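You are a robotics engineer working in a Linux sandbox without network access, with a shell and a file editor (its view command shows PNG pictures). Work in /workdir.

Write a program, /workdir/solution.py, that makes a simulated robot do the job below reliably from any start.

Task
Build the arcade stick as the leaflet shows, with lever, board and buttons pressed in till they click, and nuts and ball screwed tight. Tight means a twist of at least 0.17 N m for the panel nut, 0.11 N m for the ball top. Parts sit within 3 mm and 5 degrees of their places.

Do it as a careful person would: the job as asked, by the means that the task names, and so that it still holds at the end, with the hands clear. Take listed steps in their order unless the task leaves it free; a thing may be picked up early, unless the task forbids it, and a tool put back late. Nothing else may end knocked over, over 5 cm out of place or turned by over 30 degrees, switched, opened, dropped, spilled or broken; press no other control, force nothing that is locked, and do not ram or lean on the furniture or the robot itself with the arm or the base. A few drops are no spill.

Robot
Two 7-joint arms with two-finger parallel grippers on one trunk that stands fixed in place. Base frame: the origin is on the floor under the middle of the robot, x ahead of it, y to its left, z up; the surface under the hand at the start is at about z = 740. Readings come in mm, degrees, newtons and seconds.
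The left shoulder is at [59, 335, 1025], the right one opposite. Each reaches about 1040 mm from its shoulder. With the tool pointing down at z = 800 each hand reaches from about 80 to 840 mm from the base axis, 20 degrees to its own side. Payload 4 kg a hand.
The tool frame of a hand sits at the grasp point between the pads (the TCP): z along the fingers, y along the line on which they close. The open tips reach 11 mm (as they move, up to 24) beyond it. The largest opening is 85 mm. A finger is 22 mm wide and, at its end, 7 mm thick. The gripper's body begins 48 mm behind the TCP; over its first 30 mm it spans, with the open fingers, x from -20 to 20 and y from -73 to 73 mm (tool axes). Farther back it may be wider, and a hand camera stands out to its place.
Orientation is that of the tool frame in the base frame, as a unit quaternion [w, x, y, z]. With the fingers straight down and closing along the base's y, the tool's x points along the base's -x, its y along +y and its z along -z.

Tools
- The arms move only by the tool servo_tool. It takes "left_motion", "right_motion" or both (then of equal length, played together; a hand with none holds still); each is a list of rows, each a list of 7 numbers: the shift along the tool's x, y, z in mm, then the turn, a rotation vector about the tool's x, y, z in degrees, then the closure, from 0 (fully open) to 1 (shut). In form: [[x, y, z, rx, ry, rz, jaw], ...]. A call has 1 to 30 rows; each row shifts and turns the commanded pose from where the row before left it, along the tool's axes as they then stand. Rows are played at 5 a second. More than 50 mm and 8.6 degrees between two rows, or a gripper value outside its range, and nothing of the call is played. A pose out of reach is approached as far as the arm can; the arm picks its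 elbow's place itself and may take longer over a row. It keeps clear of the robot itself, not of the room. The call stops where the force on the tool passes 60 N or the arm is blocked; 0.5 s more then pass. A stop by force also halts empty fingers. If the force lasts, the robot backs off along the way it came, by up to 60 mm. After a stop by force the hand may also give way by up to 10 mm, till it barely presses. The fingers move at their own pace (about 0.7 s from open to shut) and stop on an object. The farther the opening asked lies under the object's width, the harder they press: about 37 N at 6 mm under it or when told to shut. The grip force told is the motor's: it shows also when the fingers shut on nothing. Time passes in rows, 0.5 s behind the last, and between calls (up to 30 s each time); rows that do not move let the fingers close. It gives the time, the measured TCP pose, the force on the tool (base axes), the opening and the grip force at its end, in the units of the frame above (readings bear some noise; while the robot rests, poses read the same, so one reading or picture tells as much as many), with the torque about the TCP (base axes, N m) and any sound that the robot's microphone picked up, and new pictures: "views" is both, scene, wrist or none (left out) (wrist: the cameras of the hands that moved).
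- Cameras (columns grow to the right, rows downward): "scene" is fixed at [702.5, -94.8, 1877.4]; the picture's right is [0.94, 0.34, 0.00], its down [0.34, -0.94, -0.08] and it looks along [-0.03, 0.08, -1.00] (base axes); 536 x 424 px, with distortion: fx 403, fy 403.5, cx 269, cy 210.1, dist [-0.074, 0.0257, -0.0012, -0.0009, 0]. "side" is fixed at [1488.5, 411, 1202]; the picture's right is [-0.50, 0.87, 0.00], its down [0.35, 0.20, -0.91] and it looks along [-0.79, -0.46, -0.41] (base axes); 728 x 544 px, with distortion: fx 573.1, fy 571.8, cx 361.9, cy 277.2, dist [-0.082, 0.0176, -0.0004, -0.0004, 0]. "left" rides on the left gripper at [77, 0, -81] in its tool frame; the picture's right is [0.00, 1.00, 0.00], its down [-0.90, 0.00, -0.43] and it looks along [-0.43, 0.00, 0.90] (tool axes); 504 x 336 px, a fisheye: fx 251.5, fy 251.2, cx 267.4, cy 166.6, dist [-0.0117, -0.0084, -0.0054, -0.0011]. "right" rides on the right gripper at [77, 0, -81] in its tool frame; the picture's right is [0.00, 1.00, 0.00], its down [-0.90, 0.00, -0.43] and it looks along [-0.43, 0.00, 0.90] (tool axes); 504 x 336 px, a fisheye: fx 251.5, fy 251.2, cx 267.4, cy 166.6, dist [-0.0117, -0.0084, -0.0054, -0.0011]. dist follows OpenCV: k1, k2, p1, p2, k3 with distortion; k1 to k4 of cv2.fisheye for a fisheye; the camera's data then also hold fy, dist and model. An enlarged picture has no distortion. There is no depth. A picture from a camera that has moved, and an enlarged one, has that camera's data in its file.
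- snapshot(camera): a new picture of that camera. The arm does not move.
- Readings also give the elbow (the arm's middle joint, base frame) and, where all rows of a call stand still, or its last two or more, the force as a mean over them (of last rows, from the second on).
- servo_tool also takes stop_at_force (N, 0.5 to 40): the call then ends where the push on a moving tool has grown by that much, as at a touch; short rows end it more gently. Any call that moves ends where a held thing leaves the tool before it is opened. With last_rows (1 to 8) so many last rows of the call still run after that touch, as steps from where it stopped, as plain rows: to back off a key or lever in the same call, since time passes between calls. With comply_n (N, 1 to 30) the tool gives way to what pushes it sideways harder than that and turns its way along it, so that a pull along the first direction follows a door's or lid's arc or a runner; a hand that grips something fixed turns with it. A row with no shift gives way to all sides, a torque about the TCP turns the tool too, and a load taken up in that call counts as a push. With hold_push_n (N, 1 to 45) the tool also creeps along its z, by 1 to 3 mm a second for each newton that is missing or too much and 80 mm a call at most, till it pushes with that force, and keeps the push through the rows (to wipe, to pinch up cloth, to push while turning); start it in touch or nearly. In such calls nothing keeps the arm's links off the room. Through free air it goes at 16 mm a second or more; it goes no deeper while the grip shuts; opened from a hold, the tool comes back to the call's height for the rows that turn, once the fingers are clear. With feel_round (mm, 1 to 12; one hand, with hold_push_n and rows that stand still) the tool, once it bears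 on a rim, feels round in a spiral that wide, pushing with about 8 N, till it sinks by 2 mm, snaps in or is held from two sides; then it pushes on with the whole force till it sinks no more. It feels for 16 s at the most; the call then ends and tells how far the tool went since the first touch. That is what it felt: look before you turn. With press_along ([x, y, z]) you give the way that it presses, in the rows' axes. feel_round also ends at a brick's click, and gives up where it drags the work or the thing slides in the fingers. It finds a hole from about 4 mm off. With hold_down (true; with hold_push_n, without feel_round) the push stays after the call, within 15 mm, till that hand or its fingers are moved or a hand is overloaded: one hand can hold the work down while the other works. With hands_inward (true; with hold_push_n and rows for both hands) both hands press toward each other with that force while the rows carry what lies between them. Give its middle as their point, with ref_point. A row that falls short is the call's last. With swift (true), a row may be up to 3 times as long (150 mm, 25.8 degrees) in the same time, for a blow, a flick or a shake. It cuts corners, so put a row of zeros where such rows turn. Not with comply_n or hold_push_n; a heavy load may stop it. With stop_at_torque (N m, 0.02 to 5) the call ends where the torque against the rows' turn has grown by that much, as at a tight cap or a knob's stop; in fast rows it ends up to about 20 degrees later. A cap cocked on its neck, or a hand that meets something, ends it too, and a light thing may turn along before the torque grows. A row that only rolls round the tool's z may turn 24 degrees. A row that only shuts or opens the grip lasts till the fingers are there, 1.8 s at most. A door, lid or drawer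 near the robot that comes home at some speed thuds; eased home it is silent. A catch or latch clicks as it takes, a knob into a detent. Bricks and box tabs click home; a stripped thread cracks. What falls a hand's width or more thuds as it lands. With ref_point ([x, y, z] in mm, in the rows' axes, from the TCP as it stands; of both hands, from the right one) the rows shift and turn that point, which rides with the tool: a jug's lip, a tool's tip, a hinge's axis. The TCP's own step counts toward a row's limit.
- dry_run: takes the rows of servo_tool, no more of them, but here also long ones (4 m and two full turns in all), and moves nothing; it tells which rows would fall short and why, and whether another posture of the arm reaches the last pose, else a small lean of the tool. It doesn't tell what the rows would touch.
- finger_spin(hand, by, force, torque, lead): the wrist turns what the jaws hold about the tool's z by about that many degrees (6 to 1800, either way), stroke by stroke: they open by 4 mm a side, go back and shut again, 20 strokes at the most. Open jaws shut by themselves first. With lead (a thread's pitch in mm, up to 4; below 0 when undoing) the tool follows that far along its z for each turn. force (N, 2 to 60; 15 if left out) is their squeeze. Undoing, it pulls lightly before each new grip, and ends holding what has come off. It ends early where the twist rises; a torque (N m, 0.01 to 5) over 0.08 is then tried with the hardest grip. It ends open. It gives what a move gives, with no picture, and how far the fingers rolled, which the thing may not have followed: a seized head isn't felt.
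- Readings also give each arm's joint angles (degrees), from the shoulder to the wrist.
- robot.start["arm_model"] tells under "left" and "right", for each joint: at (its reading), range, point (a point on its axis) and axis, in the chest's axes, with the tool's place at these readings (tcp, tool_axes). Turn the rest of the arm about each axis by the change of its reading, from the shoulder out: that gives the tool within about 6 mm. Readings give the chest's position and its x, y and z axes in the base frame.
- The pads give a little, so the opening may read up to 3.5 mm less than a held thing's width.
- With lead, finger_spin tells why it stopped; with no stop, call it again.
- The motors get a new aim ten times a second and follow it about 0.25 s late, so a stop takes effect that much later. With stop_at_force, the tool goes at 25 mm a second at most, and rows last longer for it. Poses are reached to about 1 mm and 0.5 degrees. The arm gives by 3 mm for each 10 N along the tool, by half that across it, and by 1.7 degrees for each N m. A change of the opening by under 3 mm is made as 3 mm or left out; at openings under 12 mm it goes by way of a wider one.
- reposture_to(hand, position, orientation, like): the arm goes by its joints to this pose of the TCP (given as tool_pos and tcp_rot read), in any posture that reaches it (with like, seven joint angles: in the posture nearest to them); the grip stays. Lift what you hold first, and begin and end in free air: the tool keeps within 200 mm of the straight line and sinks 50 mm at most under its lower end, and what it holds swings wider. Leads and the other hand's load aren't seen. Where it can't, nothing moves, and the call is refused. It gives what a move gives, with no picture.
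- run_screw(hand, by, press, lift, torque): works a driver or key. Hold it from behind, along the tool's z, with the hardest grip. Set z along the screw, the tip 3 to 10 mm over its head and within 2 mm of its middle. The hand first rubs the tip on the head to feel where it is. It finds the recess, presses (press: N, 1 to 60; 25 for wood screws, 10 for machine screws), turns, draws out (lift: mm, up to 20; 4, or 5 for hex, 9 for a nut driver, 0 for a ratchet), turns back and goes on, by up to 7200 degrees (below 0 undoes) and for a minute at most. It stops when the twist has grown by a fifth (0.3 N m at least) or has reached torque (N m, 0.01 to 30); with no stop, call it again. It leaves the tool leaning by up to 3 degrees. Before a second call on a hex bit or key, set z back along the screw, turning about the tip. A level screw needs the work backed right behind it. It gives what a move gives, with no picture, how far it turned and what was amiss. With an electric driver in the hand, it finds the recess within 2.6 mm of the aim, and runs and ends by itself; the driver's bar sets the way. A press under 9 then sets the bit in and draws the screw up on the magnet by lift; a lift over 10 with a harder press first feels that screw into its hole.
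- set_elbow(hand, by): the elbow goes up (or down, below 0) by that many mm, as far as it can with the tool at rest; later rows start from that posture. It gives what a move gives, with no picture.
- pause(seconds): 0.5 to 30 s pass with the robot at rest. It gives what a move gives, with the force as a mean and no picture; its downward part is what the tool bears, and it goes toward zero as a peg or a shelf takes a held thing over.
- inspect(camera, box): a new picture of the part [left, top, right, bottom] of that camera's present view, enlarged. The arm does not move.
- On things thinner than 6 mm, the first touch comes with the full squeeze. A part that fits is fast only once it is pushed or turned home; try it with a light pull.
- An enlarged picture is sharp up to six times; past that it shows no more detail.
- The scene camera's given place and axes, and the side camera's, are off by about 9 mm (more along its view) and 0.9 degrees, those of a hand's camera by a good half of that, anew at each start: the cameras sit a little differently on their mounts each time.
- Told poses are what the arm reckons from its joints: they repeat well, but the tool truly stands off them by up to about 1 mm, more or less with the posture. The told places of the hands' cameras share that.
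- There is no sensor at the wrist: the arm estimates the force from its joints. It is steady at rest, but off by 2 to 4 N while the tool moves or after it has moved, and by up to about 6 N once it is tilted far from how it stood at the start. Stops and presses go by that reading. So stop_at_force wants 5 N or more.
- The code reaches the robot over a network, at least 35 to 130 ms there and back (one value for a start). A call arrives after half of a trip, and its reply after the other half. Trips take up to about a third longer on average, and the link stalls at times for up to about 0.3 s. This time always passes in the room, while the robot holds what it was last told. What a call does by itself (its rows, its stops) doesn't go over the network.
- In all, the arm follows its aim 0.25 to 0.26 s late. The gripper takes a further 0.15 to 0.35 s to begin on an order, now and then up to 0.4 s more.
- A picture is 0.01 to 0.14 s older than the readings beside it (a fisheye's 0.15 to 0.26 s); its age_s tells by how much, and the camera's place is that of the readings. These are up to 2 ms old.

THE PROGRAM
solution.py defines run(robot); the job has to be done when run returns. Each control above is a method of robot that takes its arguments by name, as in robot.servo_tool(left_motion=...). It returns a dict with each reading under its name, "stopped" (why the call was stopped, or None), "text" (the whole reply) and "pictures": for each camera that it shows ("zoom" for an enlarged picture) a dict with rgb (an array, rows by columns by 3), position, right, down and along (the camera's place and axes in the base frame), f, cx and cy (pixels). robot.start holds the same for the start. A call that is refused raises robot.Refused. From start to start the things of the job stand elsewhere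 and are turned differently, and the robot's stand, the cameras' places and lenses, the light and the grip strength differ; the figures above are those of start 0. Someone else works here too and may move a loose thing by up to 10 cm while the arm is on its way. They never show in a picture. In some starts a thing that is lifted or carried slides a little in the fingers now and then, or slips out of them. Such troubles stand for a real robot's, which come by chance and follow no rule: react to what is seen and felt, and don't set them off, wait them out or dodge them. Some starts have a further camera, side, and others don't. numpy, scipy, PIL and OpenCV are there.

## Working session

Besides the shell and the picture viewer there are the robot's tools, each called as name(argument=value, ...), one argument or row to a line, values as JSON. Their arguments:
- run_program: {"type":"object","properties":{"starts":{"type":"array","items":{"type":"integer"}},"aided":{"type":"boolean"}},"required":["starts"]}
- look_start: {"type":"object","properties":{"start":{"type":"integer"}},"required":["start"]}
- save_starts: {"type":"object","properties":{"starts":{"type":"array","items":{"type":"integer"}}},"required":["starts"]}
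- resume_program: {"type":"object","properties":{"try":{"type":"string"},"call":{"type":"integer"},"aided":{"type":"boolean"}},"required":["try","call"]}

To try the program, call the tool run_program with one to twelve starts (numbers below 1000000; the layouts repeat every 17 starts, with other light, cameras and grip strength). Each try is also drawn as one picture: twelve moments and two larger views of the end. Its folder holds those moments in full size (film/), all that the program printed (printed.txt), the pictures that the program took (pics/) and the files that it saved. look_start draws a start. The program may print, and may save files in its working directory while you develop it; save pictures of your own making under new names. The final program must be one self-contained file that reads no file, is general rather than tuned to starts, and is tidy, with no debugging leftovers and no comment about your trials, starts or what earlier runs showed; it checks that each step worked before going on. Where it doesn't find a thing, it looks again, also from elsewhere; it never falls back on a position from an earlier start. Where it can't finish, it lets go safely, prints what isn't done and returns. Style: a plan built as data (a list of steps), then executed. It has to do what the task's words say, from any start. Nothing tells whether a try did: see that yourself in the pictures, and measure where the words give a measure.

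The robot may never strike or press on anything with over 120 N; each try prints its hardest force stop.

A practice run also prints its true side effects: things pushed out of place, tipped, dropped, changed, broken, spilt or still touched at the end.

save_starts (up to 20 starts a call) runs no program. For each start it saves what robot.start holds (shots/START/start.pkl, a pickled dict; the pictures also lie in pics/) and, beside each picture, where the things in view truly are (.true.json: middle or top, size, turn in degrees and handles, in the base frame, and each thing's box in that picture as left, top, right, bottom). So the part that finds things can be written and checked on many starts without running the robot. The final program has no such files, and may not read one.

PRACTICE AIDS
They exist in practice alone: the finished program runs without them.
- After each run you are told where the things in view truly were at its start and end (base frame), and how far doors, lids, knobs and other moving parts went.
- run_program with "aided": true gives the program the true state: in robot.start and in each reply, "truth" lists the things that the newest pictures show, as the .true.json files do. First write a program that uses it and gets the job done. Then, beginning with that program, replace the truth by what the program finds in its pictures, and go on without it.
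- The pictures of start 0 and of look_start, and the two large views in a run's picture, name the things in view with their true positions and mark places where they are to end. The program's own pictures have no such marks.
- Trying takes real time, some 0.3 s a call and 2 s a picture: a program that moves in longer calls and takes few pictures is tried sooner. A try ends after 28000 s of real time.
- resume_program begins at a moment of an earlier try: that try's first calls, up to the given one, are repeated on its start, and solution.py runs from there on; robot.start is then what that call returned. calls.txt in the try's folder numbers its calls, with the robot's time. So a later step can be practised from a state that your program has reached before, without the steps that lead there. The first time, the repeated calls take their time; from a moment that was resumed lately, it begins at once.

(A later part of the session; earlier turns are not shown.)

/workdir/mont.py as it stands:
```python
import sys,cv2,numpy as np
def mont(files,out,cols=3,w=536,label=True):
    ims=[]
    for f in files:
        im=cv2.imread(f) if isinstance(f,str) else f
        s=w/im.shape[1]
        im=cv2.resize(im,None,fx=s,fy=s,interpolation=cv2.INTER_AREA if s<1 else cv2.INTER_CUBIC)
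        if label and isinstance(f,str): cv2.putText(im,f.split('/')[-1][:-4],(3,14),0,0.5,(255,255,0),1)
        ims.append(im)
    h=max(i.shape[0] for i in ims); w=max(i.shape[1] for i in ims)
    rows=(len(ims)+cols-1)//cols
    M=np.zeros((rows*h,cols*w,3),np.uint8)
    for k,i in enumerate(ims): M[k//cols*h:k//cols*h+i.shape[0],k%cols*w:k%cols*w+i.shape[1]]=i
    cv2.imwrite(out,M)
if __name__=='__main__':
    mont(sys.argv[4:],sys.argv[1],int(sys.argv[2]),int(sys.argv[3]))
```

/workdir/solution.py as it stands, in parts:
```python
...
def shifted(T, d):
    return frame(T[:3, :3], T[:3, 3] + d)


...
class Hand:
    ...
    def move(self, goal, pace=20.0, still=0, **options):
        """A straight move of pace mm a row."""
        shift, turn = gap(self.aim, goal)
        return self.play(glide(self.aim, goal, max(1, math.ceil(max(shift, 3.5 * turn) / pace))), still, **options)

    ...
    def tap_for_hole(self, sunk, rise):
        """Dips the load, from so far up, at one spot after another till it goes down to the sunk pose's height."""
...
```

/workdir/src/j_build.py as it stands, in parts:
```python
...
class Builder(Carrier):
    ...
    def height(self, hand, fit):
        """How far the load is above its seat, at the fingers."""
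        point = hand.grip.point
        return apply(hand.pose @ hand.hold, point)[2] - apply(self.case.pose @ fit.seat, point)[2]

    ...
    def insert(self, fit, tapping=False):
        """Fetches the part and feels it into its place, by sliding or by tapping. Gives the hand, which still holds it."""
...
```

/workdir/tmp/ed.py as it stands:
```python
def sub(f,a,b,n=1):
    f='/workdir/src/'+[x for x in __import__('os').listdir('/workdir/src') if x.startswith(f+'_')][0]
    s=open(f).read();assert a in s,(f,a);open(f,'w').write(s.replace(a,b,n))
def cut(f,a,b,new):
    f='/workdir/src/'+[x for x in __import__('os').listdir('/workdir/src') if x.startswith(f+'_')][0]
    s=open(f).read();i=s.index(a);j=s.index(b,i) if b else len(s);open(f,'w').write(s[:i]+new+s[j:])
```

```bash
cd /workdir && awk '/## took sleeve/{f=1} /## built sleeve/{f=0} f' runs/062_start129/log.txt | cut -c1-200 | tail -42; for r in 061_start117 061_start118 061_start119 062_start120 062_start127 062_start132 062_start133; do echo $r; awk '/## took sleeve/{f=1} /## took ball/{f=0} f' runs/$r/log.txt | grep '## down\|## felt\|## took' | cut -c4-60 | tr '\n' ';'; echo; done
```

```text
771 t1731.9 servo_tool right=1r[-0.4,-0.1,-6.0,0.0,0.0,0.0]j1.00 -> r [612.1,33.3,876.0] F[-0.9,-2.9,-2.4] M[0.52,0.1,-0.24] w13.7 g44.5  
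772 t1733.9 servo_tool right=7r[0.2,-0.1,6.0,0.0,0.0,0.0]j1.00 -> r [612.7,32.5,872.3] F[0.6,-2.5,2.1] M[0.32,0.18,-0.19] w13.7 g45.1  
## tap [0. 0. 0.] [0.2 0. 2. ] [ 0.6 -2.5 2.1]
773 t1734.7 servo_tool right=1r[-0.4,-0.1,-6.0,0.0,0.0,0.0]j1.00 -> r [612.0,33.3,875.9] F[-1.0,-2.8,-2.2] M[0.51,-0.01,-0.25] w13.7 g44.4  
774 t1736.7 servo_tool right=7r[0.1,-0.3,6.0,0.0,0.0,0.0]j1.00 -> r [612.3,33.8,873.3] F[-1.0,-4.1,1.0] M[0.56,0.08,-0.15] w13.7 g44.9  
## tap [-0.09 0.49 0. ] [-0.2 1.3 3. ] [-1. -4.1 1. ]
775 t1737.5 servo_tool right=1r[-0.4,-0.1,-6.0,0.0,0.0,0.0]j1.00 -> r [612.4,33.9,876.3] F[-1.0,-2.4,-1.5] M[0.39,-0.04,-0.31] w13.7 g44.9  
776 t1739.5 servo_tool right=7r[0.6,0.4,6.0,0.0,0.0,0.0]j1.00 -> r [613.0,32.8,872.7] F[-0.6,-2.6,2.7] M[0.22,0.26,-0.11] w13.7 g45.3  
## tap [-0.09 0.49 0. ] [0.5 0.3 2.4] [-0.6 -2.6 2.7]
777 t1740.3 servo_tool right=1r[-0.4,-0.1,-6.0,0.0,0.0,0.0]j1.00 -> r [613.1,33.0,876.6] F[-0.3,-0.6,-3.0] M[0.18,0.13,-0.22] w13.7 g44.7  
778 t1742.3 servo_tool right=7r[0.1,0.1,6.0,0.0,0.0,0.0]j1.00 -> r [612.4,34.0,873.2] F[-2.0,-3.3,1.9] M[0.51,0.0,-0.09] w13.7 g44.8  
## tap [-0.09 0.49 0. ] [-0.1 1.5 2.9] [-2. -3.3 1.9]
779 t1743.1 servo_tool right=1r[-0.4,-0.1,-6.0,0.0,0.0,0.0]j1.00 -> r [612.3,34.0,876.3] F[-2.3,-2.0,-1.2] M[0.39,-0.11,-0.19] w13.7 g45.2  
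780 t1745.1 servo_tool right=7r[0.6,0.5,6.0,0.0,0.0,0.0]j1.00 -> r [612.6,32.3,870.3] F[-2.2,-2.6,-2.5] M[0.48,-0.22,-0.26] w13.7 g44.8  
## tap [-0.09 0.49 0. ] [ 0.1 -0.2 0. ] [-2.2 -2.6 -2.5]
## felt 39.65 [ 0.51 -0.19]
781 t1747.0 servo_tool right=15r[3.0,0.4,40.5,0.0,0.0,0.0]j1.00 stop_at_force=7 -> r [612.7,32.8,858.1] F[-0.9,-4.3,-1.2] M[0.47,-0.18,-0.14] w13.7 g45.0 STOP stopped in row 7 (right hand): the force 
## down 27.45 [0.61 0.31]
782 t1749.0 servo_tool right=7r[0.2,0.0,3.0,0.0,0.0,0.0]j1.00 -> r [612.8,32.7,858.1] F[-3.2,-5.0,2.6] M[0.44,-0.1,-0.13] w13.7 g44.5  
## tap [0. 0. 0.] [ 0.1 -0.1 3. ] [-3.2 -5.  2.6]
783 t1749.8 servo_tool right=1r[-0.4,-0.0,-6.0,0.0,0.0,0.0]j1.00 -> r [612.8,32.7,858.2] F[-0.8,-3.2,-6.2] M[0.5,-0.19,-0.12] w13.7 g44.6  
784 t1751.8 servo_tool right=7r[0.5,-0.5,6.0,0.0,0.0,0.0]j1.00 -> r [612.6,33.0,857.3] F[-1.9,-4.2,3.2] M[-0.02,0.0,-0.17] w13.7 g44.8  
## tap [0.25 0.43 0. ] [-0.1 0.2 2.2] [-1.9 -4.2 3.2]
785 t1752.6 servo_tool right=1r[-0.4,-0.0,-6.0,0.0,0.0,0.0]j1.00 -> r [612.7,32.8,861.2] F[-2.6,-2.2,-1.5] M[0.19,-0.06,-0.25] w13.7 g45.0  ['heard: pop'] keys{'heard': 'pop'}
786 t1754.6 servo_tool right=7r[0.1,0.7,6.0,0.0,0.0,0.0]j1.00 -> r [612.6,33.0,856.5] F[-3.6,-1.9,1.2] M[0.31,-0.39,-0.04] w13.7 g44.7  ['heard: snap'] keys{'heard': 'snap'}
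## tap [-0.43 -0.25 0. ] [-0.1 0.2 1.4] [-3.6 -1.9 1.2]
787 t1755.4 servo_tool right=1r[-0.4,-0.0,-6.0,0.0,0.0,0.0]j1.00 -> r [613.1,32.8,861.6] F[-1.6,-2.0,-1.0] M[0.23,-0.08,-0.24] w13.7 g44.7  
788 t1757.4 servo_tool right=7r[0.3,0.3,6.0,0.0,0.0,0.0]j1.00 -> r [612.5,32.4,855.9] F[-2.0,-3.3,1.3] M[0.6,-0.2,-0.18] w13.7 g44.7  
## tap [-0.43 -0.25 0. ] [-0.2 -0.4 0.8] [-2. -3.3 1.3]
## felt 25.25 [ 0.41 -0.09]
789 t1758.8 servo_tool right=10r[1.9,0.2,26.2,0.0,0.0,0.0]j1.00 stop_at_force=7 -> r [612.5,32.7,853.0] F[-2.1,-2.0,-0.7] M[0.33,-0.12,-0.17] w13.7 g45.1 STOP stopped in row 4 (right hand): the force 
## down 22.35 [0.41 0.21]
790 t1760.8 servo_tool right=7r[0.2,0.0,3.0,0.0,0.0,0.0]j1.00 -> r [612.5,32.7,850.6] F[-0.9,-1.5,-0.4] M[0.25,-0.02,-0.07] w13.7 g44.8  ['heard: snap'] keys{'heard': 'snap'}
## tap [0. 0. 0.] [0. 0. 0.6] [-0.9 -1.5 -0.4]
## felt 19.95 [0.41 0.21]
791 t1763.0 servo_tool right=8r[1.7,0.2,20.9,0.0,0.0,0.0]j1.00 stop_at_force=7 -> r [612.3,32.9,831.2] F[-0.4,-2.5,2.3] M[0.31,0.18,-0.07] w13.7 g44.7  
## down 0.55 [0.21 0.41]
792 t1764.4 servo_tool right=1r[0.0,0.0,0.0,0.0,0.0,0.0]j0.67 -> r [612.5,33.0,829.8] F[-1.2,-2.9,-1.0] M[0.47,-0.05,-0.13] w28.3 g0.0  
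793 t1766.2 servo_tool right=6r[-5.5,-0.8,-69.8,0.0,0.0,0.0]j0.67 -> r [612.4,32.7,899.7] F[-1.6,-1.4,-3.5] M[0.23,-0.09,-0.2] w28.3 g0.0  
794 t1768.1 servo_tool right=1r[0.0,0.0,0.0,0.0,0.0,0.0]j0.00 -> r [612.4,32.7,899.6] F[-1.3,-1.5,-3.3] M[0.24,-0.03,-0.19] w85.2 g0.1  
795 t1768.9 servo_tool right=1r[0.0,0.0,0.0,0.0,0.0,0.0]j0.00 -> r [612.4,32.8,899.6] F[-1.3,-1.5,-3.4] M[0.23,-0.05,-0.19] w85.2 g0.0  
796 tNone inspect camera=right box=[220, 94, 322, 196] pic111
061_start117
took sleeve 13.50 14;down 41.80 [0.56 0.18];felt 38.40 [0.26 0.28];down 0.70 [0.06 0.68];took dust cover 19.50 19.20;down -0.10 [ 0.5 -0.6];
061_start118
took sleeve 12.90 14;down 42.50 [0.38 0.37];felt 39.40 [-0.02 0.07];down 0.50 [ 0.28 -0.33];took dust cover 19.10 19.20;down 31.40 [0.11 0.93];felt 28.60 [-0.39 0.23];down 17.20 [-0.49 0.73];felt 14.30 [-0.29 0.73];down 1.90 [-0.29 1.13];
061_start119
took sleeve 13.20 14;down 0.80 [0.02 0.16];took dust cover 18.50 19.20;down 31.10 [-0.12 0.09];felt 27.60 [-0.32 -0.31];down 0.40 [ 0.38 -0.61];
062_start120
took sleeve 13.60 14;down 0.40 [-0.5 -0.11];took dust cover 19.70 19.20;down 0.21 [1.05 0. ];
062_start127
took sleeve 13.60 14;down 41.60 [-0.11 0.1 ];felt 38.40 [-0.61 0. ];down 0.30 [-0.31 0. ];took dust cover 19.60 19.20;down -0.20 [0.53 0.56];
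062_start132
took sleeve 12.40 14;down 41.20 [0.04 0.63];felt 38.20 [0.14 0.53];down 0.30 [0.34 0.43];took dust cover 18.80 19.20;down 30.91 [ 0.55 -0.12];felt 27.71 [ 0.65 -0.62];down 0.21 [ 1.35 -0.52];
062_start133
took sleeve 13.60 14;down 42.30 [-0.55 0.17];felt 39.00 [-0.15 1.47];down 0.10 [0.45 1.47];took dust cover 19.60 19.20;down -0.20 [0.41 0.91];
```

```bash
cd /workdir && python3 mont.py tmp/m.png 4 300 runs/062_start129/v015.jpg runs/062_start132/v014.jpg runs/062_start133/v016.jpg runs/062_start128/v007.jpg runs/062_start133/v010.jpg runs/062_start129/v023.jpg runs/062_start133/v096.jpg runs/062_start129/v080.jpg; grep -n '^## ' runs/062_start129/log.txt | grep -A7 'stage board' | cut -c1-200 | head -30; grep '## load sleeve' runs/06[12]*/log.txt | cut -c1-200; grep -n '^## ' runs/062_start128/log.txt | grep -B8 -A6 'lost lever' | cut -c1-200
```

```text
251:## stage board right 46.44 [ 0.74 0.19 -0.64] [-0.38 0.66 -0.64] [460. 255. 740.]
258:## locate board 0.91 [-4.5 -4.46 0. ] 0.25 v014
263:## took board 34.30 46.44
269:## load board 0.07 3.07 [0.13 1.69 2.82] [-0.19 17.27 0.13] v015
283:## locate board 0.90 [-4.71 10.28 0. ] 27.22 v016
288:## locate board 0.89 [ 0.27 -0.29 0. ] 0.02 v017
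293:## took board 34.10 34
301:## locate case 0.80 [ 0.25 0.89 -0.54] 0.00 v018
runs/061_start117/log.txt:## load sleeve 0.73 0.33 [ 0.34 -0.06 0. ] [ 0.13 0.38 -0. ] v089
runs/061_start118/log.txt:## load sleeve 0.80 0.39 [ 0.19 -0.27 0. ] [ 0.3 -0.15 0. ] v079
runs/061_start119/log.txt:## load sleeve 0.67 0.34 [ 0.19 -0.02 -0. ] [-0.07 0.28 0. ] v082
runs/062_start120/log.txt:## load sleeve 0.79 0.07 [-0.08 -0.06 0. ] [-0.5 -0.45 -0. ] v085
runs/062_start127/log.txt:## load sleeve 0.83 0.21 [ 0.07 -0.21 0. ] [ 0.32 -0.22 0. ] v083
runs/062_start128/log.txt:## load sleeve 0.71 0.29 [ 0.07 -0.06 0. ] [ 0.03 -0.79 0. ] v086
runs/062_start129/log.txt:## load sleeve 0.83 -0.76 [-0.14 -0.01 0.4 ] [ 0.24 -0.43 0. ] v002
runs/062_start129/log.txt:## load sleeve 0.73 1.81 [ 1.04 -0.67 -0. ] [-0.58 4.62 -0.01] v082
runs/062_start132/log.txt:## load sleeve 0.79 -0.75 [-0.69 -0.18 0. ] [-0.06 0.09 0. ] v080
runs/062_start133/log.txt:## load sleeve 0.82 -0.70 [-0.58 0.18 0. ] [-0.28 -0.24 -0. ] v086
131:## locate case 0.84 [14.24 -5.43 -0.84] 9.67 v004
132:## checkpoint s2 118
139:## pinched leaflet 2.80 [1.2 1.4 0.5]
143:## stage lever right 61.28 [ 0.87 -0.18 -0.45] [ 0.89 -0.  -0.45] [603.11 -37.  766. ]
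151:## locate lever 0.73 [ 1.37 -0.97 0. ] 0.10 v005
156:## took lever 60.10 61.28
162:## load lever 0.75 0.89 [ 1.26 0.02 -0.45] [0.33 0.54 0.37] v006
168:## stage lever right 52 [ 0.41 -0.23 -0.88] [-0.  -0.88 -0.47] [ 280. -195. 740.]
175:## lost lever 0.34 v007
176:## TROUBLE fit the lever the lever is not where it was 
191:## survey []  leaflet>50@[629, -232, 873]u case>80@[577, 156, 773]u lever>536@[487, -54, 766]l red button>328@[340, -120, 756]u
192:## stage lever right 52 [ 0.34 -0.33 -0.88] [ 0.  -0.88 -0.47] [ 280. -195. 740.]
199:## locate lever 0.70 [-0.26 0.13 0. ] 0.04 v008
204:## took lever 51.90 52
211:## load lever 0.76 1.11 [-0.44 -0.02 -0.27] [-0.28 -1.27 -0.29] v009
```

View /workdir/tmp/m.png

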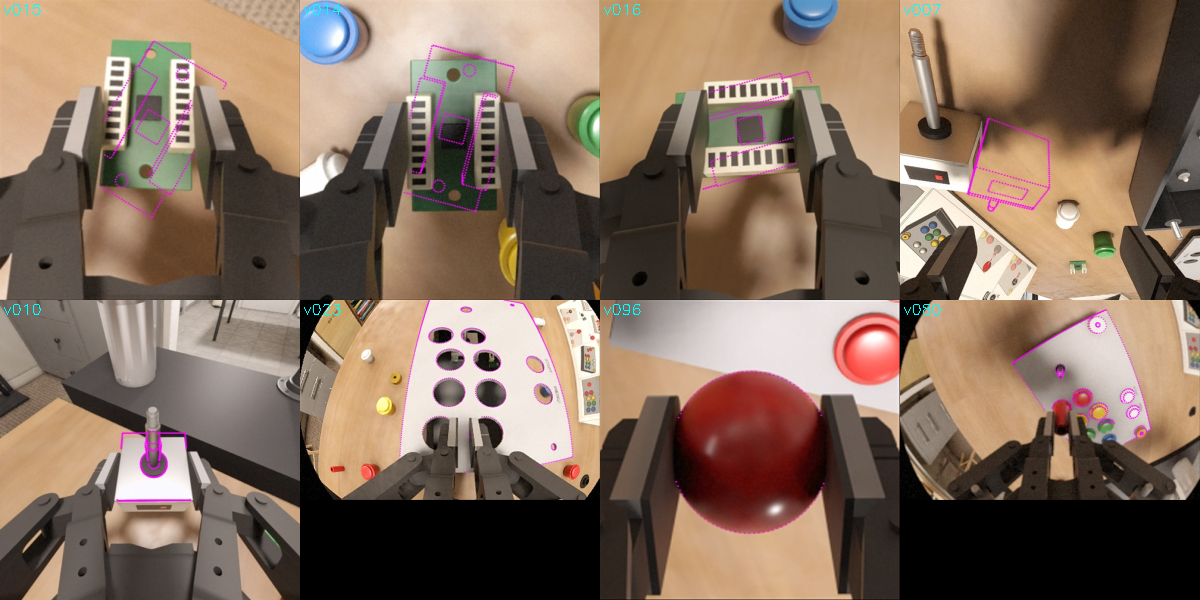

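```bash
cd /workdir && cp -r src tmp/src_ctx12a && cp solution.py tmp/solution_062.py && python3 - <<'E'
import sys;sys.path.insert(0,'tmp')
from ed import sub
sub('j','''        for _ in range(4):
            hand.move(shifted(hand.aim, -Z * (self.height(hand, fit) - fit.home + 1)), 3, 1, stop_at_force=7)''','''        for _ in range(6 if tapping else 4):
            hand.move(shifted(hand.aim, -Z * (self.height(hand, fit) - fit.home + 1)), 3, 1, stop_at_force=7)''')
sub('j','''hand.tap_for_hole(shifted(hand.pose, -Z * 3), 6):''','''hand.tap_for_hole(shifted(goal, Z * (self.height(hand, fit) - 3)), 6):''')
sub('j','''            if self.height(hand, fit) <= enough:
                return hand
''','''            if self.height(hand, fit) <= enough:
                return hand
            goal = shifted(hand.pose, -Z * self.height(hand, fit))
''')
E
sed -n '/def insert/,/def leave/p' src/j_build.py; tail -30 runs/062_start133/calls.txt | cut -c1-200; ls runs/062_start133 | grep -v '^v\|^s[0-9]'; cat runs/062_start133/printed.txt | cut -c1-300
```

```text
    def insert(self, fit, tapping=False):
        """Fetches the part and feels it into its place, by sliding or by tapping. Gives the hand, which still holds it."""
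        hand, goal = self.bring_over(fit)
        enough = fit.home + 2 if fit.home else 4.5
        for _ in range(6 if tapping else 4):
            hand.move(shifted(hand.aim, -Z * (self.height(hand, fit) - fit.home + 1)), 3, 1, stop_at_force=7)
            trace("down", self.height(hand, fit), hand.pose[:2, 3] - goal[:2, 3])
            if self.height(hand, fit) > enough:
                if not tapping:
                    hand.play([], 10, hold_push_n=9, feel_round=4, press_along=(hand.aim[:3, :3].T @ -Z).tolist())
                elif not hand.tap_for_hole(shifted(goal, Z * (self.height(hand, fit) - 3)), 6):
                    break
                trace("felt", self.height(hand, fit), hand.pose[:2, 3] - goal[:2, 3])
            if self.height(hand, fit) <= enough:
                return hand
            goal = shifted(hand.pose, -Z * self.height(hand, fit))
        hand.move(shifted(hand.aim, Z * (fit.entry + 20)), 10)
        raise Trouble(f"the {fit.part} does not go into its place")

    def leave(self, hand, thing, fault=None):
1029 2300.6 s servo_tool
1030 2301.4 s servo_tool
1031 2301.5 s inspect
1032 2302.7 s servo_tool
1033 2303.8 s servo_tool
1034 2305.0 s servo_tool
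1035 2306.1 s servo_tool
1036 2307.3 s servo_tool
1037 2308.4 s servo_tool
1038 2309.6 s servo_tool
1039 2310.8 s servo_tool
1040 2312.1 s servo_tool
1041 2325.7 s finger_spin
1042 2326.4 s servo_tool
1043 2328.2 s servo_tool
1044 2328.9 s servo_tool
1045 2329.0 s inspect
1046 2330.9 s servo_tool
1047 2335.7 s reposture_to
1048 2340.4 s reposture_to
1049 2342.6 s reposture_to
1050 2343.4 s servo_tool
1051 2344.3 s servo_tool
1052 2347.1 s servo_tool
1053 2348.9 s servo_tool
1054 2351.9 s servo_tool
1055 2353.2 s servo_tool
1056 2355.4 s servo_tool
1057 2356.1 s servo_tool
1058 2358.4 s reposture_to
calls.txt
film
film.png
log.txt
pics
printed.txt
solution.py
```

```bash
cd /workdir && cat src/a_geom.py src/b_kin.py src/c_shot.py
```

```text
import collections
import functools
import itertools
import math
import re

import cv2
import numpy as np
from scipy.optimize import least_squares
from scipy.spatial.transform import Rotation

# ---------------------------------------------------------------- geometry

X, Y, Z = np.eye(3)


def unit(v):
    v = np.asarray(v, float)
    return v / (np.sqrt((v * v).sum(-1, keepdims=True)) + 1e-12)


def wrap(deg, period=360.0):
    return (deg + period / 2) % period - period / 2


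def heading(deg):
    return np.array([math.cos(math.radians(deg)), math.sin(math.radians(deg)), 0.0])


def bearing(v):
    return math.degrees(math.atan2(v[1], v[0]))


def rot(vec_deg):
    return cv2.Rodrigues(np.radians(np.asarray(vec_deg, float)))[0]


def rotvec(R):
    return np.degrees(Rotation.from_matrix(R[:3, :3]).as_rotvec())


def frame(R=np.eye(3), p=(0, 0, 0)):
    T = np.eye(4)
    T[:3, :3], T[:3, 3] = R, p
    return T


def flat(x, y, z, yaw):
    return frame(rot(Z * yaw), (x, y, z))


def inverse(T):
    return frame(T[:3, :3].T, -T[:3, :3].T @ T[:3, 3])


def apply(T, P):
    return np.asarray(P, float) @ T[:3, :3].T + T[:3, 3]


def shifted(T, d):
    return frame(T[:3, :3], T[:3, 3] + d)


def backed(T, mm):
    return shifted(T, -mm * T[:3, 2])


def turned(T, vec_deg, pivot):
    R = rot(vec_deg)
    return frame(R @ T[:3, :3], pivot + R @ (T[:3, 3] - pivot))


def tool_pose(p, yaw, lean=0.0):
    """Fingers down with the camera towards yaw; lean swings the fingers towards the camera's side."""
    x = heading(yaw)
    return frame(np.column_stack([x, np.cross(-Z, x), -Z]) @ rot(Y * lean), p)


def between(A, B, s):
    R = A[:3, :3] @ rot(s * rotvec(A[:3, :3].T @ B[:3, :3]))
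    return frame(R, A[:3, 3] + s * (B[:3, 3] - A[:3, 3]))


def gap(A, B):
    return np.linalg.norm(A[:3, 3] - B[:3, 3]), np.linalg.norm(rotvec(A[:3, :3].T @ B[:3, :3]))


def glide(A, B, steps, laps=0):
    """Poses from A to B: a straight line, the shortest swing of the fingers, and a roll with extra laps."""
    axis = np.cross(A[:3, 2], B[:3, 2])
    swing = unit(axis) * math.degrees(math.atan2(np.linalg.norm(axis), A[:3, 2] @ B[:3, 2]))
    roll = rotvec((rot(swing) @ A[:3, :3]).T @ B[:3, :3])[2] + 360 * laps
    return [frame(rot(swing * s) @ A[:3, :3] @ rot(Z * roll * s), A[:3, 3] + s * (B[:3, 3] - A[:3, 3]))
            for s in np.arange(1, steps + 1) / steps]


# ---------------------------------------------------------------- arm kinematics

WRIST = 309.5
SWIVELS = (0, -25, 25, -55, 55, -90, 90)


class Kinematics:
    """One arm as a chain of axes, from the model that the robot tells at the start."""

    def __init__(self, model, chest):
        self.zero = np.array(model["at"], float)
        self.low, self.high = np.array(model["range"], float).T
        self.points = apply(chest, model["point"])
        self.axes = unit(model["axis"]) @ chest[:3, :3].T
        u, _, vt = np.linalg.svd(np.array(model["tool_axes"], float).T)
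        self.home = chest @ frame(u @ vt, model["tcp"])
        self.cross = np.array([np.cross(np.eye(3), a) for a in self.axes])
        self.square = self.cross @ self.cross
        self.shoulder = self.points[1]
        self.senses = np.sign(self.chain(np.zeros(7))[2][0, :, 2])
        self.roll_sense = np.sign(self.axes[6] @ self.home[:3, 2])

    def chain(self, Q):
        """Tool poses, joint points and joint axes for a batch of postures."""
        a = np.radians(np.atleast_2d(Q) - self.zero)[..., None, None]
        steps = np.eye(3) + np.sin(a) * self.cross + (1 - np.cos(a)) * self.square
        n = len(a)
        R, p = np.tile(np.eye(3), (n, 1, 1)), np.zeros((n, 3))
        points, axes = np.empty((n, 7, 3)), np.empty((n, 7, 3))
        for j in range(7):
            points[:, j], axes[:, j] = R @ self.points[j] + p, R @ self.axes[j]
            R = R @ steps[:, j]
            p = points[:, j] - R @ self.points[j]
        T = np.tile(np.eye(4), (n, 1, 1))
        T[:, :3, :3], T[:, :3, 3] = R @ self.home[:3, :3], R @ self.home[:3, 3] + p
        return T, points, axes

    def solve(self, goals, seeds, rounds=25):
        """Damped least squares from each seed; gives the postures and which of them reach their goal."""
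        Q = np.array(np.atleast_2d(seeds), float)
        goals = np.broadcast_to(goals, (len(Q), 4, 4))
        miss = np.full(len(Q), np.inf)
        for _ in range(rounds):
            live = np.flatnonzero(miss > 0.2)
            if not len(live):
                break
            T, points, axes = self.chain(Q[live])
            turn = Rotation.from_matrix(goals[live, :3, :3] @ T[:, :3, :3].transpose(0, 2, 1)).as_rotvec()
            error = np.hstack([goals[live, :3, 3] - T[:, :3, 3], 250 * turn])
            miss[live] = np.linalg.norm(error, axis=1)
            J = np.concatenate([np.cross(axes, T[:, None, :3, 3] - points), 250 * axes], 2)
            damping = (20 + 8 * miss[live])[:, None, None] * np.eye(6)
            step = np.degrees(J @ np.linalg.solve(J.transpose(0, 2, 1) @ J + damping, error[..., None]))[..., 0]
            Q[live] += step / np.maximum(1, np.abs(step).max(1, keepdims=True) / 25)
            Q[live, 3] = np.maximum(Q[live, 3], 3)
        return Q, miss < 1.0

    def slack(self, Q):
        """Degrees left to the nearest joint limit."""
        return np.minimum(Q - self.low, self.high - Q).min(-1)

    def span(self, goals):
        """Distance from the shoulder to the wrist."""
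        return np.linalg.norm(goals[..., :3, 3] - WRIST * goals[..., :3, 2] - self.shoulder, axis=-1)

    def postures(self, goals):
        """For each goal, postures with the elbow swung to several sides: (goal's index, posture) arrays."""
        index = np.repeat(np.arange(len(goals)), len(SWIVELS))
        goals = goals[index]
        Q = np.tile([0.0, 50, 0, 70, 0, 60, 0], (len(index), 1))
        Q[:, 2] = np.resize(SWIVELS, len(Q))
        Q[:, 4] = -0.7 * Q[:, 2]
        have = self.chain(Q)[1][:, 5] - self.shoulder
        want = goals[:, :3, 3] - WRIST * goals[:, :3, 2] - self.shoulder
        Q[:, 0] = self.senses[0] * np.degrees(np.arctan2(want[:, 1], want[:, 0]) - np.arctan2(have[:, 1], have[:, 0]))
        rest = self.chain(Q)[0][:, :3, :3].transpose(0, 2, 1) @ goals[:, :3, :3]
        Q[:, 6] = self.senses[6] * np.degrees(np.arctan2(rest[:, 1, 0] - rest[:, 0, 1], rest[:, 0, 0] + rest[:, 1, 1]))
        Q, reached = self.solve(goals, Q, 35)
        Q = wrap(Q)
        keep = reached & (self.slack(Q) > 6) & (Q[:, 1] > -25)
        return index[keep], Q[keep]


# ---------------------------------------------------------------- pictures

# Brightness and two colour differences; these weigh more, so that shadows count for less than things.
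TONES = np.array([[12, 12, 12], [60, -60, 0], [30, 30, -60]], np.float32)


class Shot:
    """A picture with its lens and the camera's pose in the base frame."""

    def __init__(self, picture, fix=np.eye(4)):
        self.rgb = np.asarray(picture["rgb"], np.float32)
        u, _, vt = np.linalg.svd(np.column_stack([picture["right"], picture["down"], picture["along"]]))
        self.told = frame(u @ vt, picture["position"])
        self.pose = self.told @ fix
        self.f = np.array([picture["f"], picture.get("fy", picture["f"])], float)
        self.centre = np.array([picture["cx"], picture["cy"]], float)
        self.dist = picture.get("dist")
        self.fisheye = picture.get("model") == "fisheye"
        self.size = np.array(self.rgb.shape[1::-1])
        self.hidden = np.zeros(self.rgb.shape[:2], np.uint8)
        self.smooth = cv2.GaussianBlur(self.rgb, (0, 0), 0.7)
        self.tone = cv2.transform(np.log(self.smooth + 30), TONES)
        self.fields, self.blockers = {}, []

    @property
    def eye(self):
        return self.pose[:3, 3]

    def bend(self, xy):
        if self.dist is None:
            return xy
        k, r2 = self.dist, (xy * xy).sum(-1, keepdims=True) + 1e-12
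        if self.fisheye:
            t = np.arctan(np.sqrt(r2))
            s = np.minimum(t * t, 1.4)
            return xy * t * (1 + s * (k[0] + s * (k[1] + s * (k[2] + s * k[3])))) / np.sqrt(r2)
        r2 = np.minimum(r2, 1.5)
        p = np.array([k[3], k[2]])
        return xy * (1 + r2 * (k[0] + r2 * (k[1] + r2 * k[4])) + 2 * (xy @ p)[..., None]) + r2 * p

    def project(self, P):
        d = (np.asarray(P, float) - self.eye) @ self.pose[:3, :3]
        return self.bend(d[..., :2] / np.maximum(d[..., 2:], 1e-3)) * self.f + self.centre

    def rays(self, uv):
        seen = (np.asarray(uv, float) - self.centre) / self.f
        xy = seen + 1e-9
        for _ in range(40 if self.dist is not None else 0):
            xy = xy + seen - self.bend(xy)
        return unit(np.concatenate([xy, np.ones_like(xy[..., :1])], -1) @ self.pose[:3, :3].T)

    def on_plane(self, uv, z):
        d = self.rays(uv)
        return self.eye + d * (z - self.eye[2]) / d[..., 2:]

    def shows(self, uv, margin=2):
        inside = ((uv >= margin) & (uv < self.size - 1 - margin)).all(-1)
        at = np.clip(uv, 0, self.size - 1).astype(int)
        return inside & (self.hidden[at[..., 1], at[..., 0]] == 0)

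    def colours(self, uv, image=None):
        image = self.rgb if image is None else image
        grid = np.asarray(uv, np.float32)
        grid = grid if grid.ndim == 3 else grid.reshape(-1, 1, 2)
        out = cv2.remap(image, grid, None, cv2.INTER_LINEAR, borderMode=cv2.BORDER_REPLICATE)
        return out.reshape(np.shape(uv)[:-1] + image.shape[2:])

    def hide(self, mask):
        self.hidden = self.hidden | mask
        for key, field in self.fields.items():
            if key != "tints":
                field[1:-1, 1:-1][mask > 0] = 0

    def scale(self, P):
        """Pixels per millimetre at P."""
        across = unit(np.cross(P - self.eye, self.pose[:3, 1]))
        return float(np.linalg.norm(self.project(P + across) - self.project(P)))


def reduced(picture, k):
    """An enlarged picture, scaled down by k."""
    rgb = cv2.resize(np.asarray(picture["rgb"]), None, fx=k, fy=k, interpolation=cv2.INTER_AREA)
    return dict(picture, rgb=rgb, f=k * picture["f"], fy=k * picture.get("fy", picture["f"]),
                cx=k * (picture["cx"] + 0.5) - 0.5, cy=k * (picture["cy"] + 0.5) - 0.5)


def top_view(whole, tiles, low, high, plane):
    """A picture and its enlarged tiles, redrawn as seen straight down with 1 mm a pixel on the plane."""
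    eye = whole.eye
    xs, ys = np.meshgrid(np.arange(low[0], high[0]), np.arange(high[1], low[1], -1))
    P = np.dstack([xs, ys, np.full(xs.shape, plane)]).astype(np.float32)
    uv = whole.project(P)
    rgb, seen = whole.colours(uv), whole.shows(uv)
    plain = rgb.copy()
    for tile in tiles:
        uv = tile.project(P)
        inside = tile.shows(uv, 4) & seen
        if inside.sum() > 500:
            sharp = tile.colours(uv)[inside]
            rgb[inside] = sharp * np.median((plain[inside][::7] + 1) / (sharp[::7] + 1), axis=0)
    view = Shot({"rgb": rgb, "position": eye, "right": X, "down": -Y, "along": -Z, "f": eye[2] - plane,
                 "cx": eye[0] - low[0], "cy": high[1] - eye[1]})
    view.hidden = (~seen).astype(np.uint8)
    return view


def ramp(value, off, on):
    return np.clip((value - off) / (on - off), 0, 1)


def tints(shot):
    """Per pixel, how much it looks like each of the kit's colours, as against the table round it."""
    if "tints" not in shot.fields:
        image = np.clip(shot.smooth, 1, 255)
        hue, sat, value = cv2.split(cv2.cvtColor(image / 255, cv2.COLOR_RGB2HSV))
        woody = (shot.hidden == 0) & (sat > 0.3) & (value > 0.15) & (hue > 14) & (hue < 40)
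        wood = np.median(hue[woody]) if woody.sum() > 500 else 28.0
        small = cv2.resize(image, None, fx=0.125, fy=0.125, interpolation=cv2.INTER_AREA).astype(np.uint8)
        ground = cv2.resize(cv2.medianBlur(small, 15), tuple(shot.size.tolist())) + 1.0
        hue = wrap(hue - wood)
        out = {"red": ramp(hue, -10, -15) * ramp(hue, -65, -50) * ramp(sat, 0.25, 0.4),
               "yellow": ramp(hue, 7, 12) * ramp(hue, 45, 35) * ramp(sat, 0.15, 0.3),
               "green": ramp(np.abs(hue - 100), 60, 45) * ramp(sat, 0.12, 0.25),
               "blue": ramp(np.abs(wrap(hue + 170)), 40, 25) * ramp(sat, 0.12, 0.25)}
        out = {name: tint * ramp(value, 0.05, 0.1) for name, tint in out.items()}
        neutral = np.maximum(ramp(sat, 0.42, 0.28), ramp(value, 0.16, 0.1))
        out["white"] = ramp(image[..., 2] / ground[..., 2], 1.08, 1.25) * neutral
        out["black"] = ramp(image[..., 0] / ground[..., 0], 0.85, 0.7) * neutral
        out["brass"] = np.maximum(out["yellow"], out["white"])
        out["grey"] = neutral
        shot.fields["tints"] = {name: (tint * (shot.hidden == 0)).astype(np.float32) for name, tint in out.items()}
    return shot.fields["tints"]
```

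```bash
cd /workdir && cat src/d_solid.py
```

```text
# ---------------------------------------------------------------- shapes and how they are matched to pictures

class Solid:
    """Upright cylinders (x, y, r, z0, z1), boxes (low, high), a sphere, and rings and patches drawn on them."""

    def __init__(self, cylinders=(), boxes=(), sphere=None, rings=(), patches=()):
        self.cylinders = np.array(cylinders, float).reshape(-1, 5)
        self.boxes = np.array(boxes, float).reshape(-1, 2, 3)
        self.sphere, self.rings, self.patches = sphere, list(rings), list(patches)
        self.cloud = self.lines(4.0)[0] if sphere is None else sphere * unit(
            np.array([[math.cos(2.4 * i), math.sin(2.4 * i), math.tan(math.asin(i / 100 - 0.995))] for i in range(200)]))
        self.middle = (self.cloud.min(0) + self.cloud.max(0)) / 2
        self.radius = np.linalg.norm(self.cloud - self.middle, axis=1).max()

    @staticmethod
    def ring(centre, r, step, u=X, v=Y):
        a = np.linspace(0, 2 * np.pi, max(12, int(2 * np.pi * r / step)), endpoint=False)[:, None]
        return centre + r * (np.cos(a) * u + np.sin(a) * v), np.cos(a) * v - np.sin(a) * u

    @staticmethod
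    def segment(a, b, step):
        n = max(2, int(np.linalg.norm(b - a) / step))
        return a + (b - a) * (np.arange(n)[:, None] + 0.5) / n, np.tile(unit(b - a), (n, 1))

    def contours(self, rings, boxes, step):
        out = [(np.zeros((0, 3)), np.zeros((0, 3)))] + [self.ring((x, y, z), r, step) for x, y, r, z in rings]
        for box in np.array(boxes, float):
            for axis in np.flatnonzero(box[1] - box[0] > 0):
                starts = {(box[i, 0], box[j, 1], box[k, 2]) for i, j, k in np.ndindex(2, 2, 2) if (i, j, k)[axis] == 0}
                out += [self.segment(np.array(a), a + np.eye(3)[axis] * (box[1] - box[0]), step) for a in sorted(starts)]
        return tuple(map(np.vstack, zip(*out)))

    @functools.cache
    def lines(self, step):
        """Points and directions along the edges of its cylinders and boxes."""
        return self.contours([(x, y, r, z) for x, y, r, *ends in self.cylinders for z in ends], self.boxes, step)

    @functools.cache
    def drawn(self, step):
        return self.contours(self.rings, self.patches, step)

    def distance(self, P):
        """How far each point is from the solid; below 0 inside."""
        out = np.linalg.norm(P, axis=1) - self.sphere if self.sphere else np.full(len(P), np.inf)
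        excess = [np.maximum(low - P, P - high) for low, high in self.boxes]
        excess += [np.c_[np.hypot(P[:, 0] - x, P[:, 1] - y) - r, np.maximum(z0 - P[:, 2], P[:, 2] - z1)]
                   for x, y, r, z0, z1 in self.cylinders]
        for e in excess:
            out = np.minimum(out, np.linalg.norm(np.maximum(e, 0), axis=1) + np.minimum(e.max(1), 0))
        return out

    def hides(self, P, eye, grow=-0.12):
        """Whether the solid lies between the eye and each point."""
        d = eye - P + 1e-7
        blocked = np.zeros(len(P), bool)
        for low, high in self.boxes:
            a, b = (low - grow - P) / d, (high + grow - P) / d
            blocked |= np.maximum(np.minimum(a, b).max(1), 0) < np.minimum(np.maximum(a, b).min(1), 1)
        for x, y, r, z0, z1 in self.cylinders:
            q, dd = P[:, :2] - (x, y), (d[:, :2] ** 2).sum(1)
            mid = -(q * d[:, :2]).sum(1) / dd
            half = np.sqrt(np.maximum(mid ** 2 - ((q * q).sum(1) - (r + grow) ** 2) / dd, 0))
            a, b = (z0 - grow - P[:, 2]) / d[:, 2], (z1 + grow - P[:, 2]) / d[:, 2]
            blocked |= np.maximum(np.maximum(mid - half, np.minimum(a, b)), 0) < np.minimum(mid + half, np.maximum(a, b))
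        if self.sphere:
            along = np.clip(-(P * d).sum(1) / (d * d).sum(1), 0, 1)[:, None]
            blocked |= np.linalg.norm(P + along * d, axis=1) < self.sphere + grow
        return blocked

    def edges(self, eye, step):
        """The edges seen from the eye, in the solid's own frame: points, directions, and weights that favour its rim."""
        out = [self.drawn(step), self.lines(step)]
        for x, y, r, z0, z1 in self.cylinders:
            to_eye = eye - (x, y, eye[2])
            far = np.linalg.norm(to_eye)
            if far > 1.2 * r and z1 - z0 > 2.5:
                for sign in (1, -1):
                    foot = r * heading(bearing(to_eye) + sign * math.degrees(math.acos(r / far))) + (x, y, 0)
                    out.append(self.segment(foot + z0 * Z, foot + z1 * Z, step))
        if self.sphere:
            k, u = self.sphere / np.linalg.norm(eye), unit(np.cross(eye, (0.3, 0.9, 0.01)))
            out.append(self.ring(eye * k * k, self.sphere * math.sqrt(1 - k * k), step, u, np.cross(unit(eye), u)))
        P, D = map(np.vstack, zip(*out))
        seen = ~self.hides(P, eye)
        P, D, drawn = P[seen], D[seen], (np.arange(len(P)) < len(self.drawn(step)[0]))[seen]
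        side, behind = 0.5 * unit(np.cross(D, eye - P)), P + 2 * self.radius * unit(P - eye)
        inner = self.hides(np.vstack([behind + side, behind - side]), eye).reshape(2, -1).all(0)
        return P, D, np.where(inner & ~drawn, 0.3, 1.0)


def merged(parts):
    """One solid of several, each with a pose that is square to the axes."""
    cylinders, boxes, rings, patches = [], [], [], []
    for solid, T in parts:
        cylinders += [(*apply(T, (x, y, 0))[:2], r, *(np.array(ends) + T[2, 3])) for x, y, r, *ends in solid.cylinders]
        rings += [(*apply(T, (x, y, 0))[:2], r, z + T[2, 3]) for x, y, r, z in solid.rings]
        cylinders += [(*T[:2, 3], solid.sphere, T[2, 3] - solid.sphere, T[2, 3] + solid.sphere)] if solid.sphere else []
        boxes += [np.sort(apply(T, corners), 0).round(3) for corners in solid.boxes]
        patches += [np.sort(apply(T, corners), 0).round(3) for corners in solid.patches]
    return Solid(cylinders, boxes, None, rings, patches)


def outline(shot, solid, T, step=None):
    """Where a solid's visible edges fall in a picture: points in space, pixels, normals and weights."""
    if step is None:
        step = max(3.0 / shot.scale(apply(T, solid.middle)), solid.radius / 100)
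        step = 2.0 ** round(math.log2(step))
    P, D, weight = solid.edges(apply(inverse(T), shot.eye), step)
    P, D = apply(T, P), D @ T[:3, :3].T
    uv = shot.project(P)
    along = shot.project(P + 0.2 * D) - uv
    size = np.linalg.norm(along, axis=1)
    keep = size > 0.25 * (np.percentile(size, 80) if len(size) else 0)
    for blocker, place in shot.blockers:
        back = inverse(place)
        keep &= ~blocker.hides(apply(back, P), apply(back, shot.eye), 0.8)
    return P[keep], uv[keep], unit(along[keep])[:, ::-1] * (1, -1), weight[keep]


def silhouette(shot, solid, T, grow=0.0):
    mask = np.zeros(shot.hidden.shape, np.uint8)
    hull = cv2.convexHull(np.clip(shot.project(apply(T, solid.cloud)), -3000, 3000).round().astype(np.int32))
    cv2.fillConvexPoly(mask, hull, 1)
    width = int(round(2 * abs(grow) * shot.scale(apply(T, solid.middle))))
    if width:
        cv2.polylines(mask, [hull], True, int(grow > 0), min(width, 200))
    return mask


def doubled(normal):
    return np.c_[normal[:, 0] ** 2 - normal[:, 1] ** 2, 2 * normal[:, 0] * normal[:, 1]]


def edge_field(shot, blur):
    """Per pixel, with a blank border: how clearly an edge runs there, as a vector at twice its normal's angle."""
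    if blur not in shot.fields:
        image = cv2.GaussianBlur(shot.tone, (0, 0), math.sqrt(blur ** 2 - 0.5))
        gx, gy = (cv2.Sobel(image, cv2.CV_32F, *k, scale=0.125) for k in ((1, 0), (0, 1)))
        xx, yy, xy = (cv2.transform(a * b, np.ones((1, 3))) for a, b in ((gx, gx), (gy, gy), (gx, gy)))
        field = np.dstack([xx - yy, 2 * xy]) * ((shot.hidden == 0) / (xx + yy + np.float32(1.2 / blur ** 1.4)))[..., None]
        shot.fields[blur] = np.pad(field, ((1, 1), (1, 1), (0, 0)))
    return shot.fields[blur]


def search(shot, solid, poses, reach, slide=(X, Y)):
    """Tries each pose slid by up to reach mm; gives (score, pose) pairs, the best first."""
    found = []
    for T in poses:
        middle = apply(T, solid.middle)
        _, uv, normal, weight = outline(shot, solid, T)
        span = int(reach * shot.scale(middle)) + 1
        keep = np.flatnonzero(((uv > -span) & (uv < shot.size + span)).all(1))
        if len(keep) < 8:
            continue
        keep = keep[np.linspace(0, len(keep) - 1, min(len(keep), 200)).astype(int)]
        uv, wanted = uv[keep], doubled(normal[keep]) * weight[keep, None] / weight[keep].sum()
        soft = 1.0 if span < 16 else 2.0 if span < 40 else 4.0
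        stride = max(int(soft), span // 80)
        offsets = np.arange(-(span // stride), span // stride + 1) * stride
        field = edge_field(shot, soft)
        cols = np.clip(uv[:, :1].round().astype(int) + offsets, -1, shot.size[0]) + 1
        rows = np.clip(uv[:, 1:].round().astype(int) + offsets, -1, shot.size[1]) + 1
        patch = field.reshape(-1, 2).take(rows[:, :, None] * field.shape[1] + cols[:, None, :], axis=0)
        score = (patch.reshape(len(uv), -1, 2) @ np.float32(wanted)[..., None]).sum(0).reshape(len(offsets), -1)
        score[np.hypot(offsets[:, None], offsets) > span] = -1
        i, j = np.unravel_index(score.argmax(), score.shape)
        ray = shot.rays(shot.project(middle) + (offsets[j], offsets[i]))
        up = np.cross(*slide)
        found.append((float(score[i, j]), shifted(T, shot.eye + ray * ((middle - shot.eye) @ up) / (ray @ up) - middle)))
    return sorted(found, key=lambda pair: -pair[0])


def agreement(shot, solid, T):
    """How well the picture's edges run along the solid's visible outline: 0 by chance, 1 at best."""
    _, uv, normal, weight = outline(shot, solid, T)
    shown = shot.shows(uv)
    if shown.sum() < np.clip(0.25 * len(uv), 10, 80):
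        return 0.0
    field = shot.colours(uv[shown] + 1, edge_field(shot, 1.0))
    return float(np.average((field * doubled(normal[shown])).sum(1), weights=weight[shown]))


def edge_offsets(shot, uv, normal, span):
    """For each outline point, the distance along its normal to the nearest clear edge, and its strength."""
    s = np.arange(-span - 1.5, span + 1.6, 0.5)
    across = normal[:, None, ::-1] * (1, -1)
    line = uv[:, None] + s[:, None] * normal[:, None]
    profile = sum(shot.colours(line + k * across, shot.tone) for k in (-1.2, 0, 1.2)) / 3
    slope = np.linalg.norm(profile[:, 2:] - profile[:, :-2], axis=2)
    before, here, after, s = slope[:, :-2], slope[:, 1:-1], slope[:, 2:], s[2:-2]
    merit = np.where((here >= before) & (here > after), here / (here + 3) * np.exp(-0.5 * (s / span) ** 2), 0)
    rows, k = np.arange(len(uv)), merit.argmax(1)
    a, b, c = before[rows, k], here[rows, k], after[rows, k]
    offset = s[k] + 0.25 * (a - c) / np.minimum(a - 2 * b + c, -1e-6)
    usable = (merit[rows, k] > 0) & shot.shows(line[:, 0]) & shot.shows(line[:, -1])
    return np.where(usable, offset, 0), usable * b * b / (b * b + 2.0)


def refine(shots, solid, T, freedom, axes=np.eye(3), pivot=None, spans=(4, 3, 2, 2, 1.5)):
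    """Fits a pose to the edges in the pictures.

    freedom: how far it may plausibly shift (mm) and turn (degrees) along the given axes.
    """
    start, centre = T, apply(T, solid.middle) if pivot is None else pivot
    freedom, total = np.asarray(freedom, float), np.zeros(6)

    def moved(p):
        return shifted(turned(start, axes @ p[3:], centre), axes @ p[:3])

    for span in spans:
        rows, offsets, weights = [], [], []
        for shot in shots:
            P, uv, normal, _ = outline(shot, solid, T)
            if not len(P):
                continue
            offset, weight = edge_offsets(shot, uv, normal, span)
            shifts = [axes[:, k] for k in range(3)] + [np.radians(np.cross(axes[:, k], P - centre)) for k in range(3)]
            rows.append(np.column_stack([((shot.project(P + 0.1 * d) - uv) * normal).sum(1) * 10 for d in shifts]))
            offsets.append(offset)
            weights.append(weight)
        if not rows:
            return T
        J, offset, weight = np.vstack(rows) * freedom, np.concatenate(offsets), np.concatenate(weights)
        step, prior = np.zeros(6), total / np.maximum(freedom, 1e-9)
        for width in span * np.array([0.8, 0.5, 0.35, 0.3, 0.3]):
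            w = weight / (1 + ((offset - J @ step) / width) ** 2) ** 2
            step = np.linalg.solve(J.T @ (w[:, None] * J) + 3 * np.eye(6), J.T @ (w * offset) - 3 * prior)
        total = total + step * freedom
        T = moved(total)
    return T


def best_fit(shot, solid, starts, freedom, **options):
    """Refines each pose and gives the best, as (agreement, pose); a close call goes to the first."""
    fits = [refine([shot], solid, T, freedom, **options) for T in starts]
    scores = [agreement(shot, solid, T) for T in fits]
    best = int(np.argmax(np.add(scores, 0.04 * (np.arange(len(fits)) == 0))))
    return scores[best], fits[best]
```

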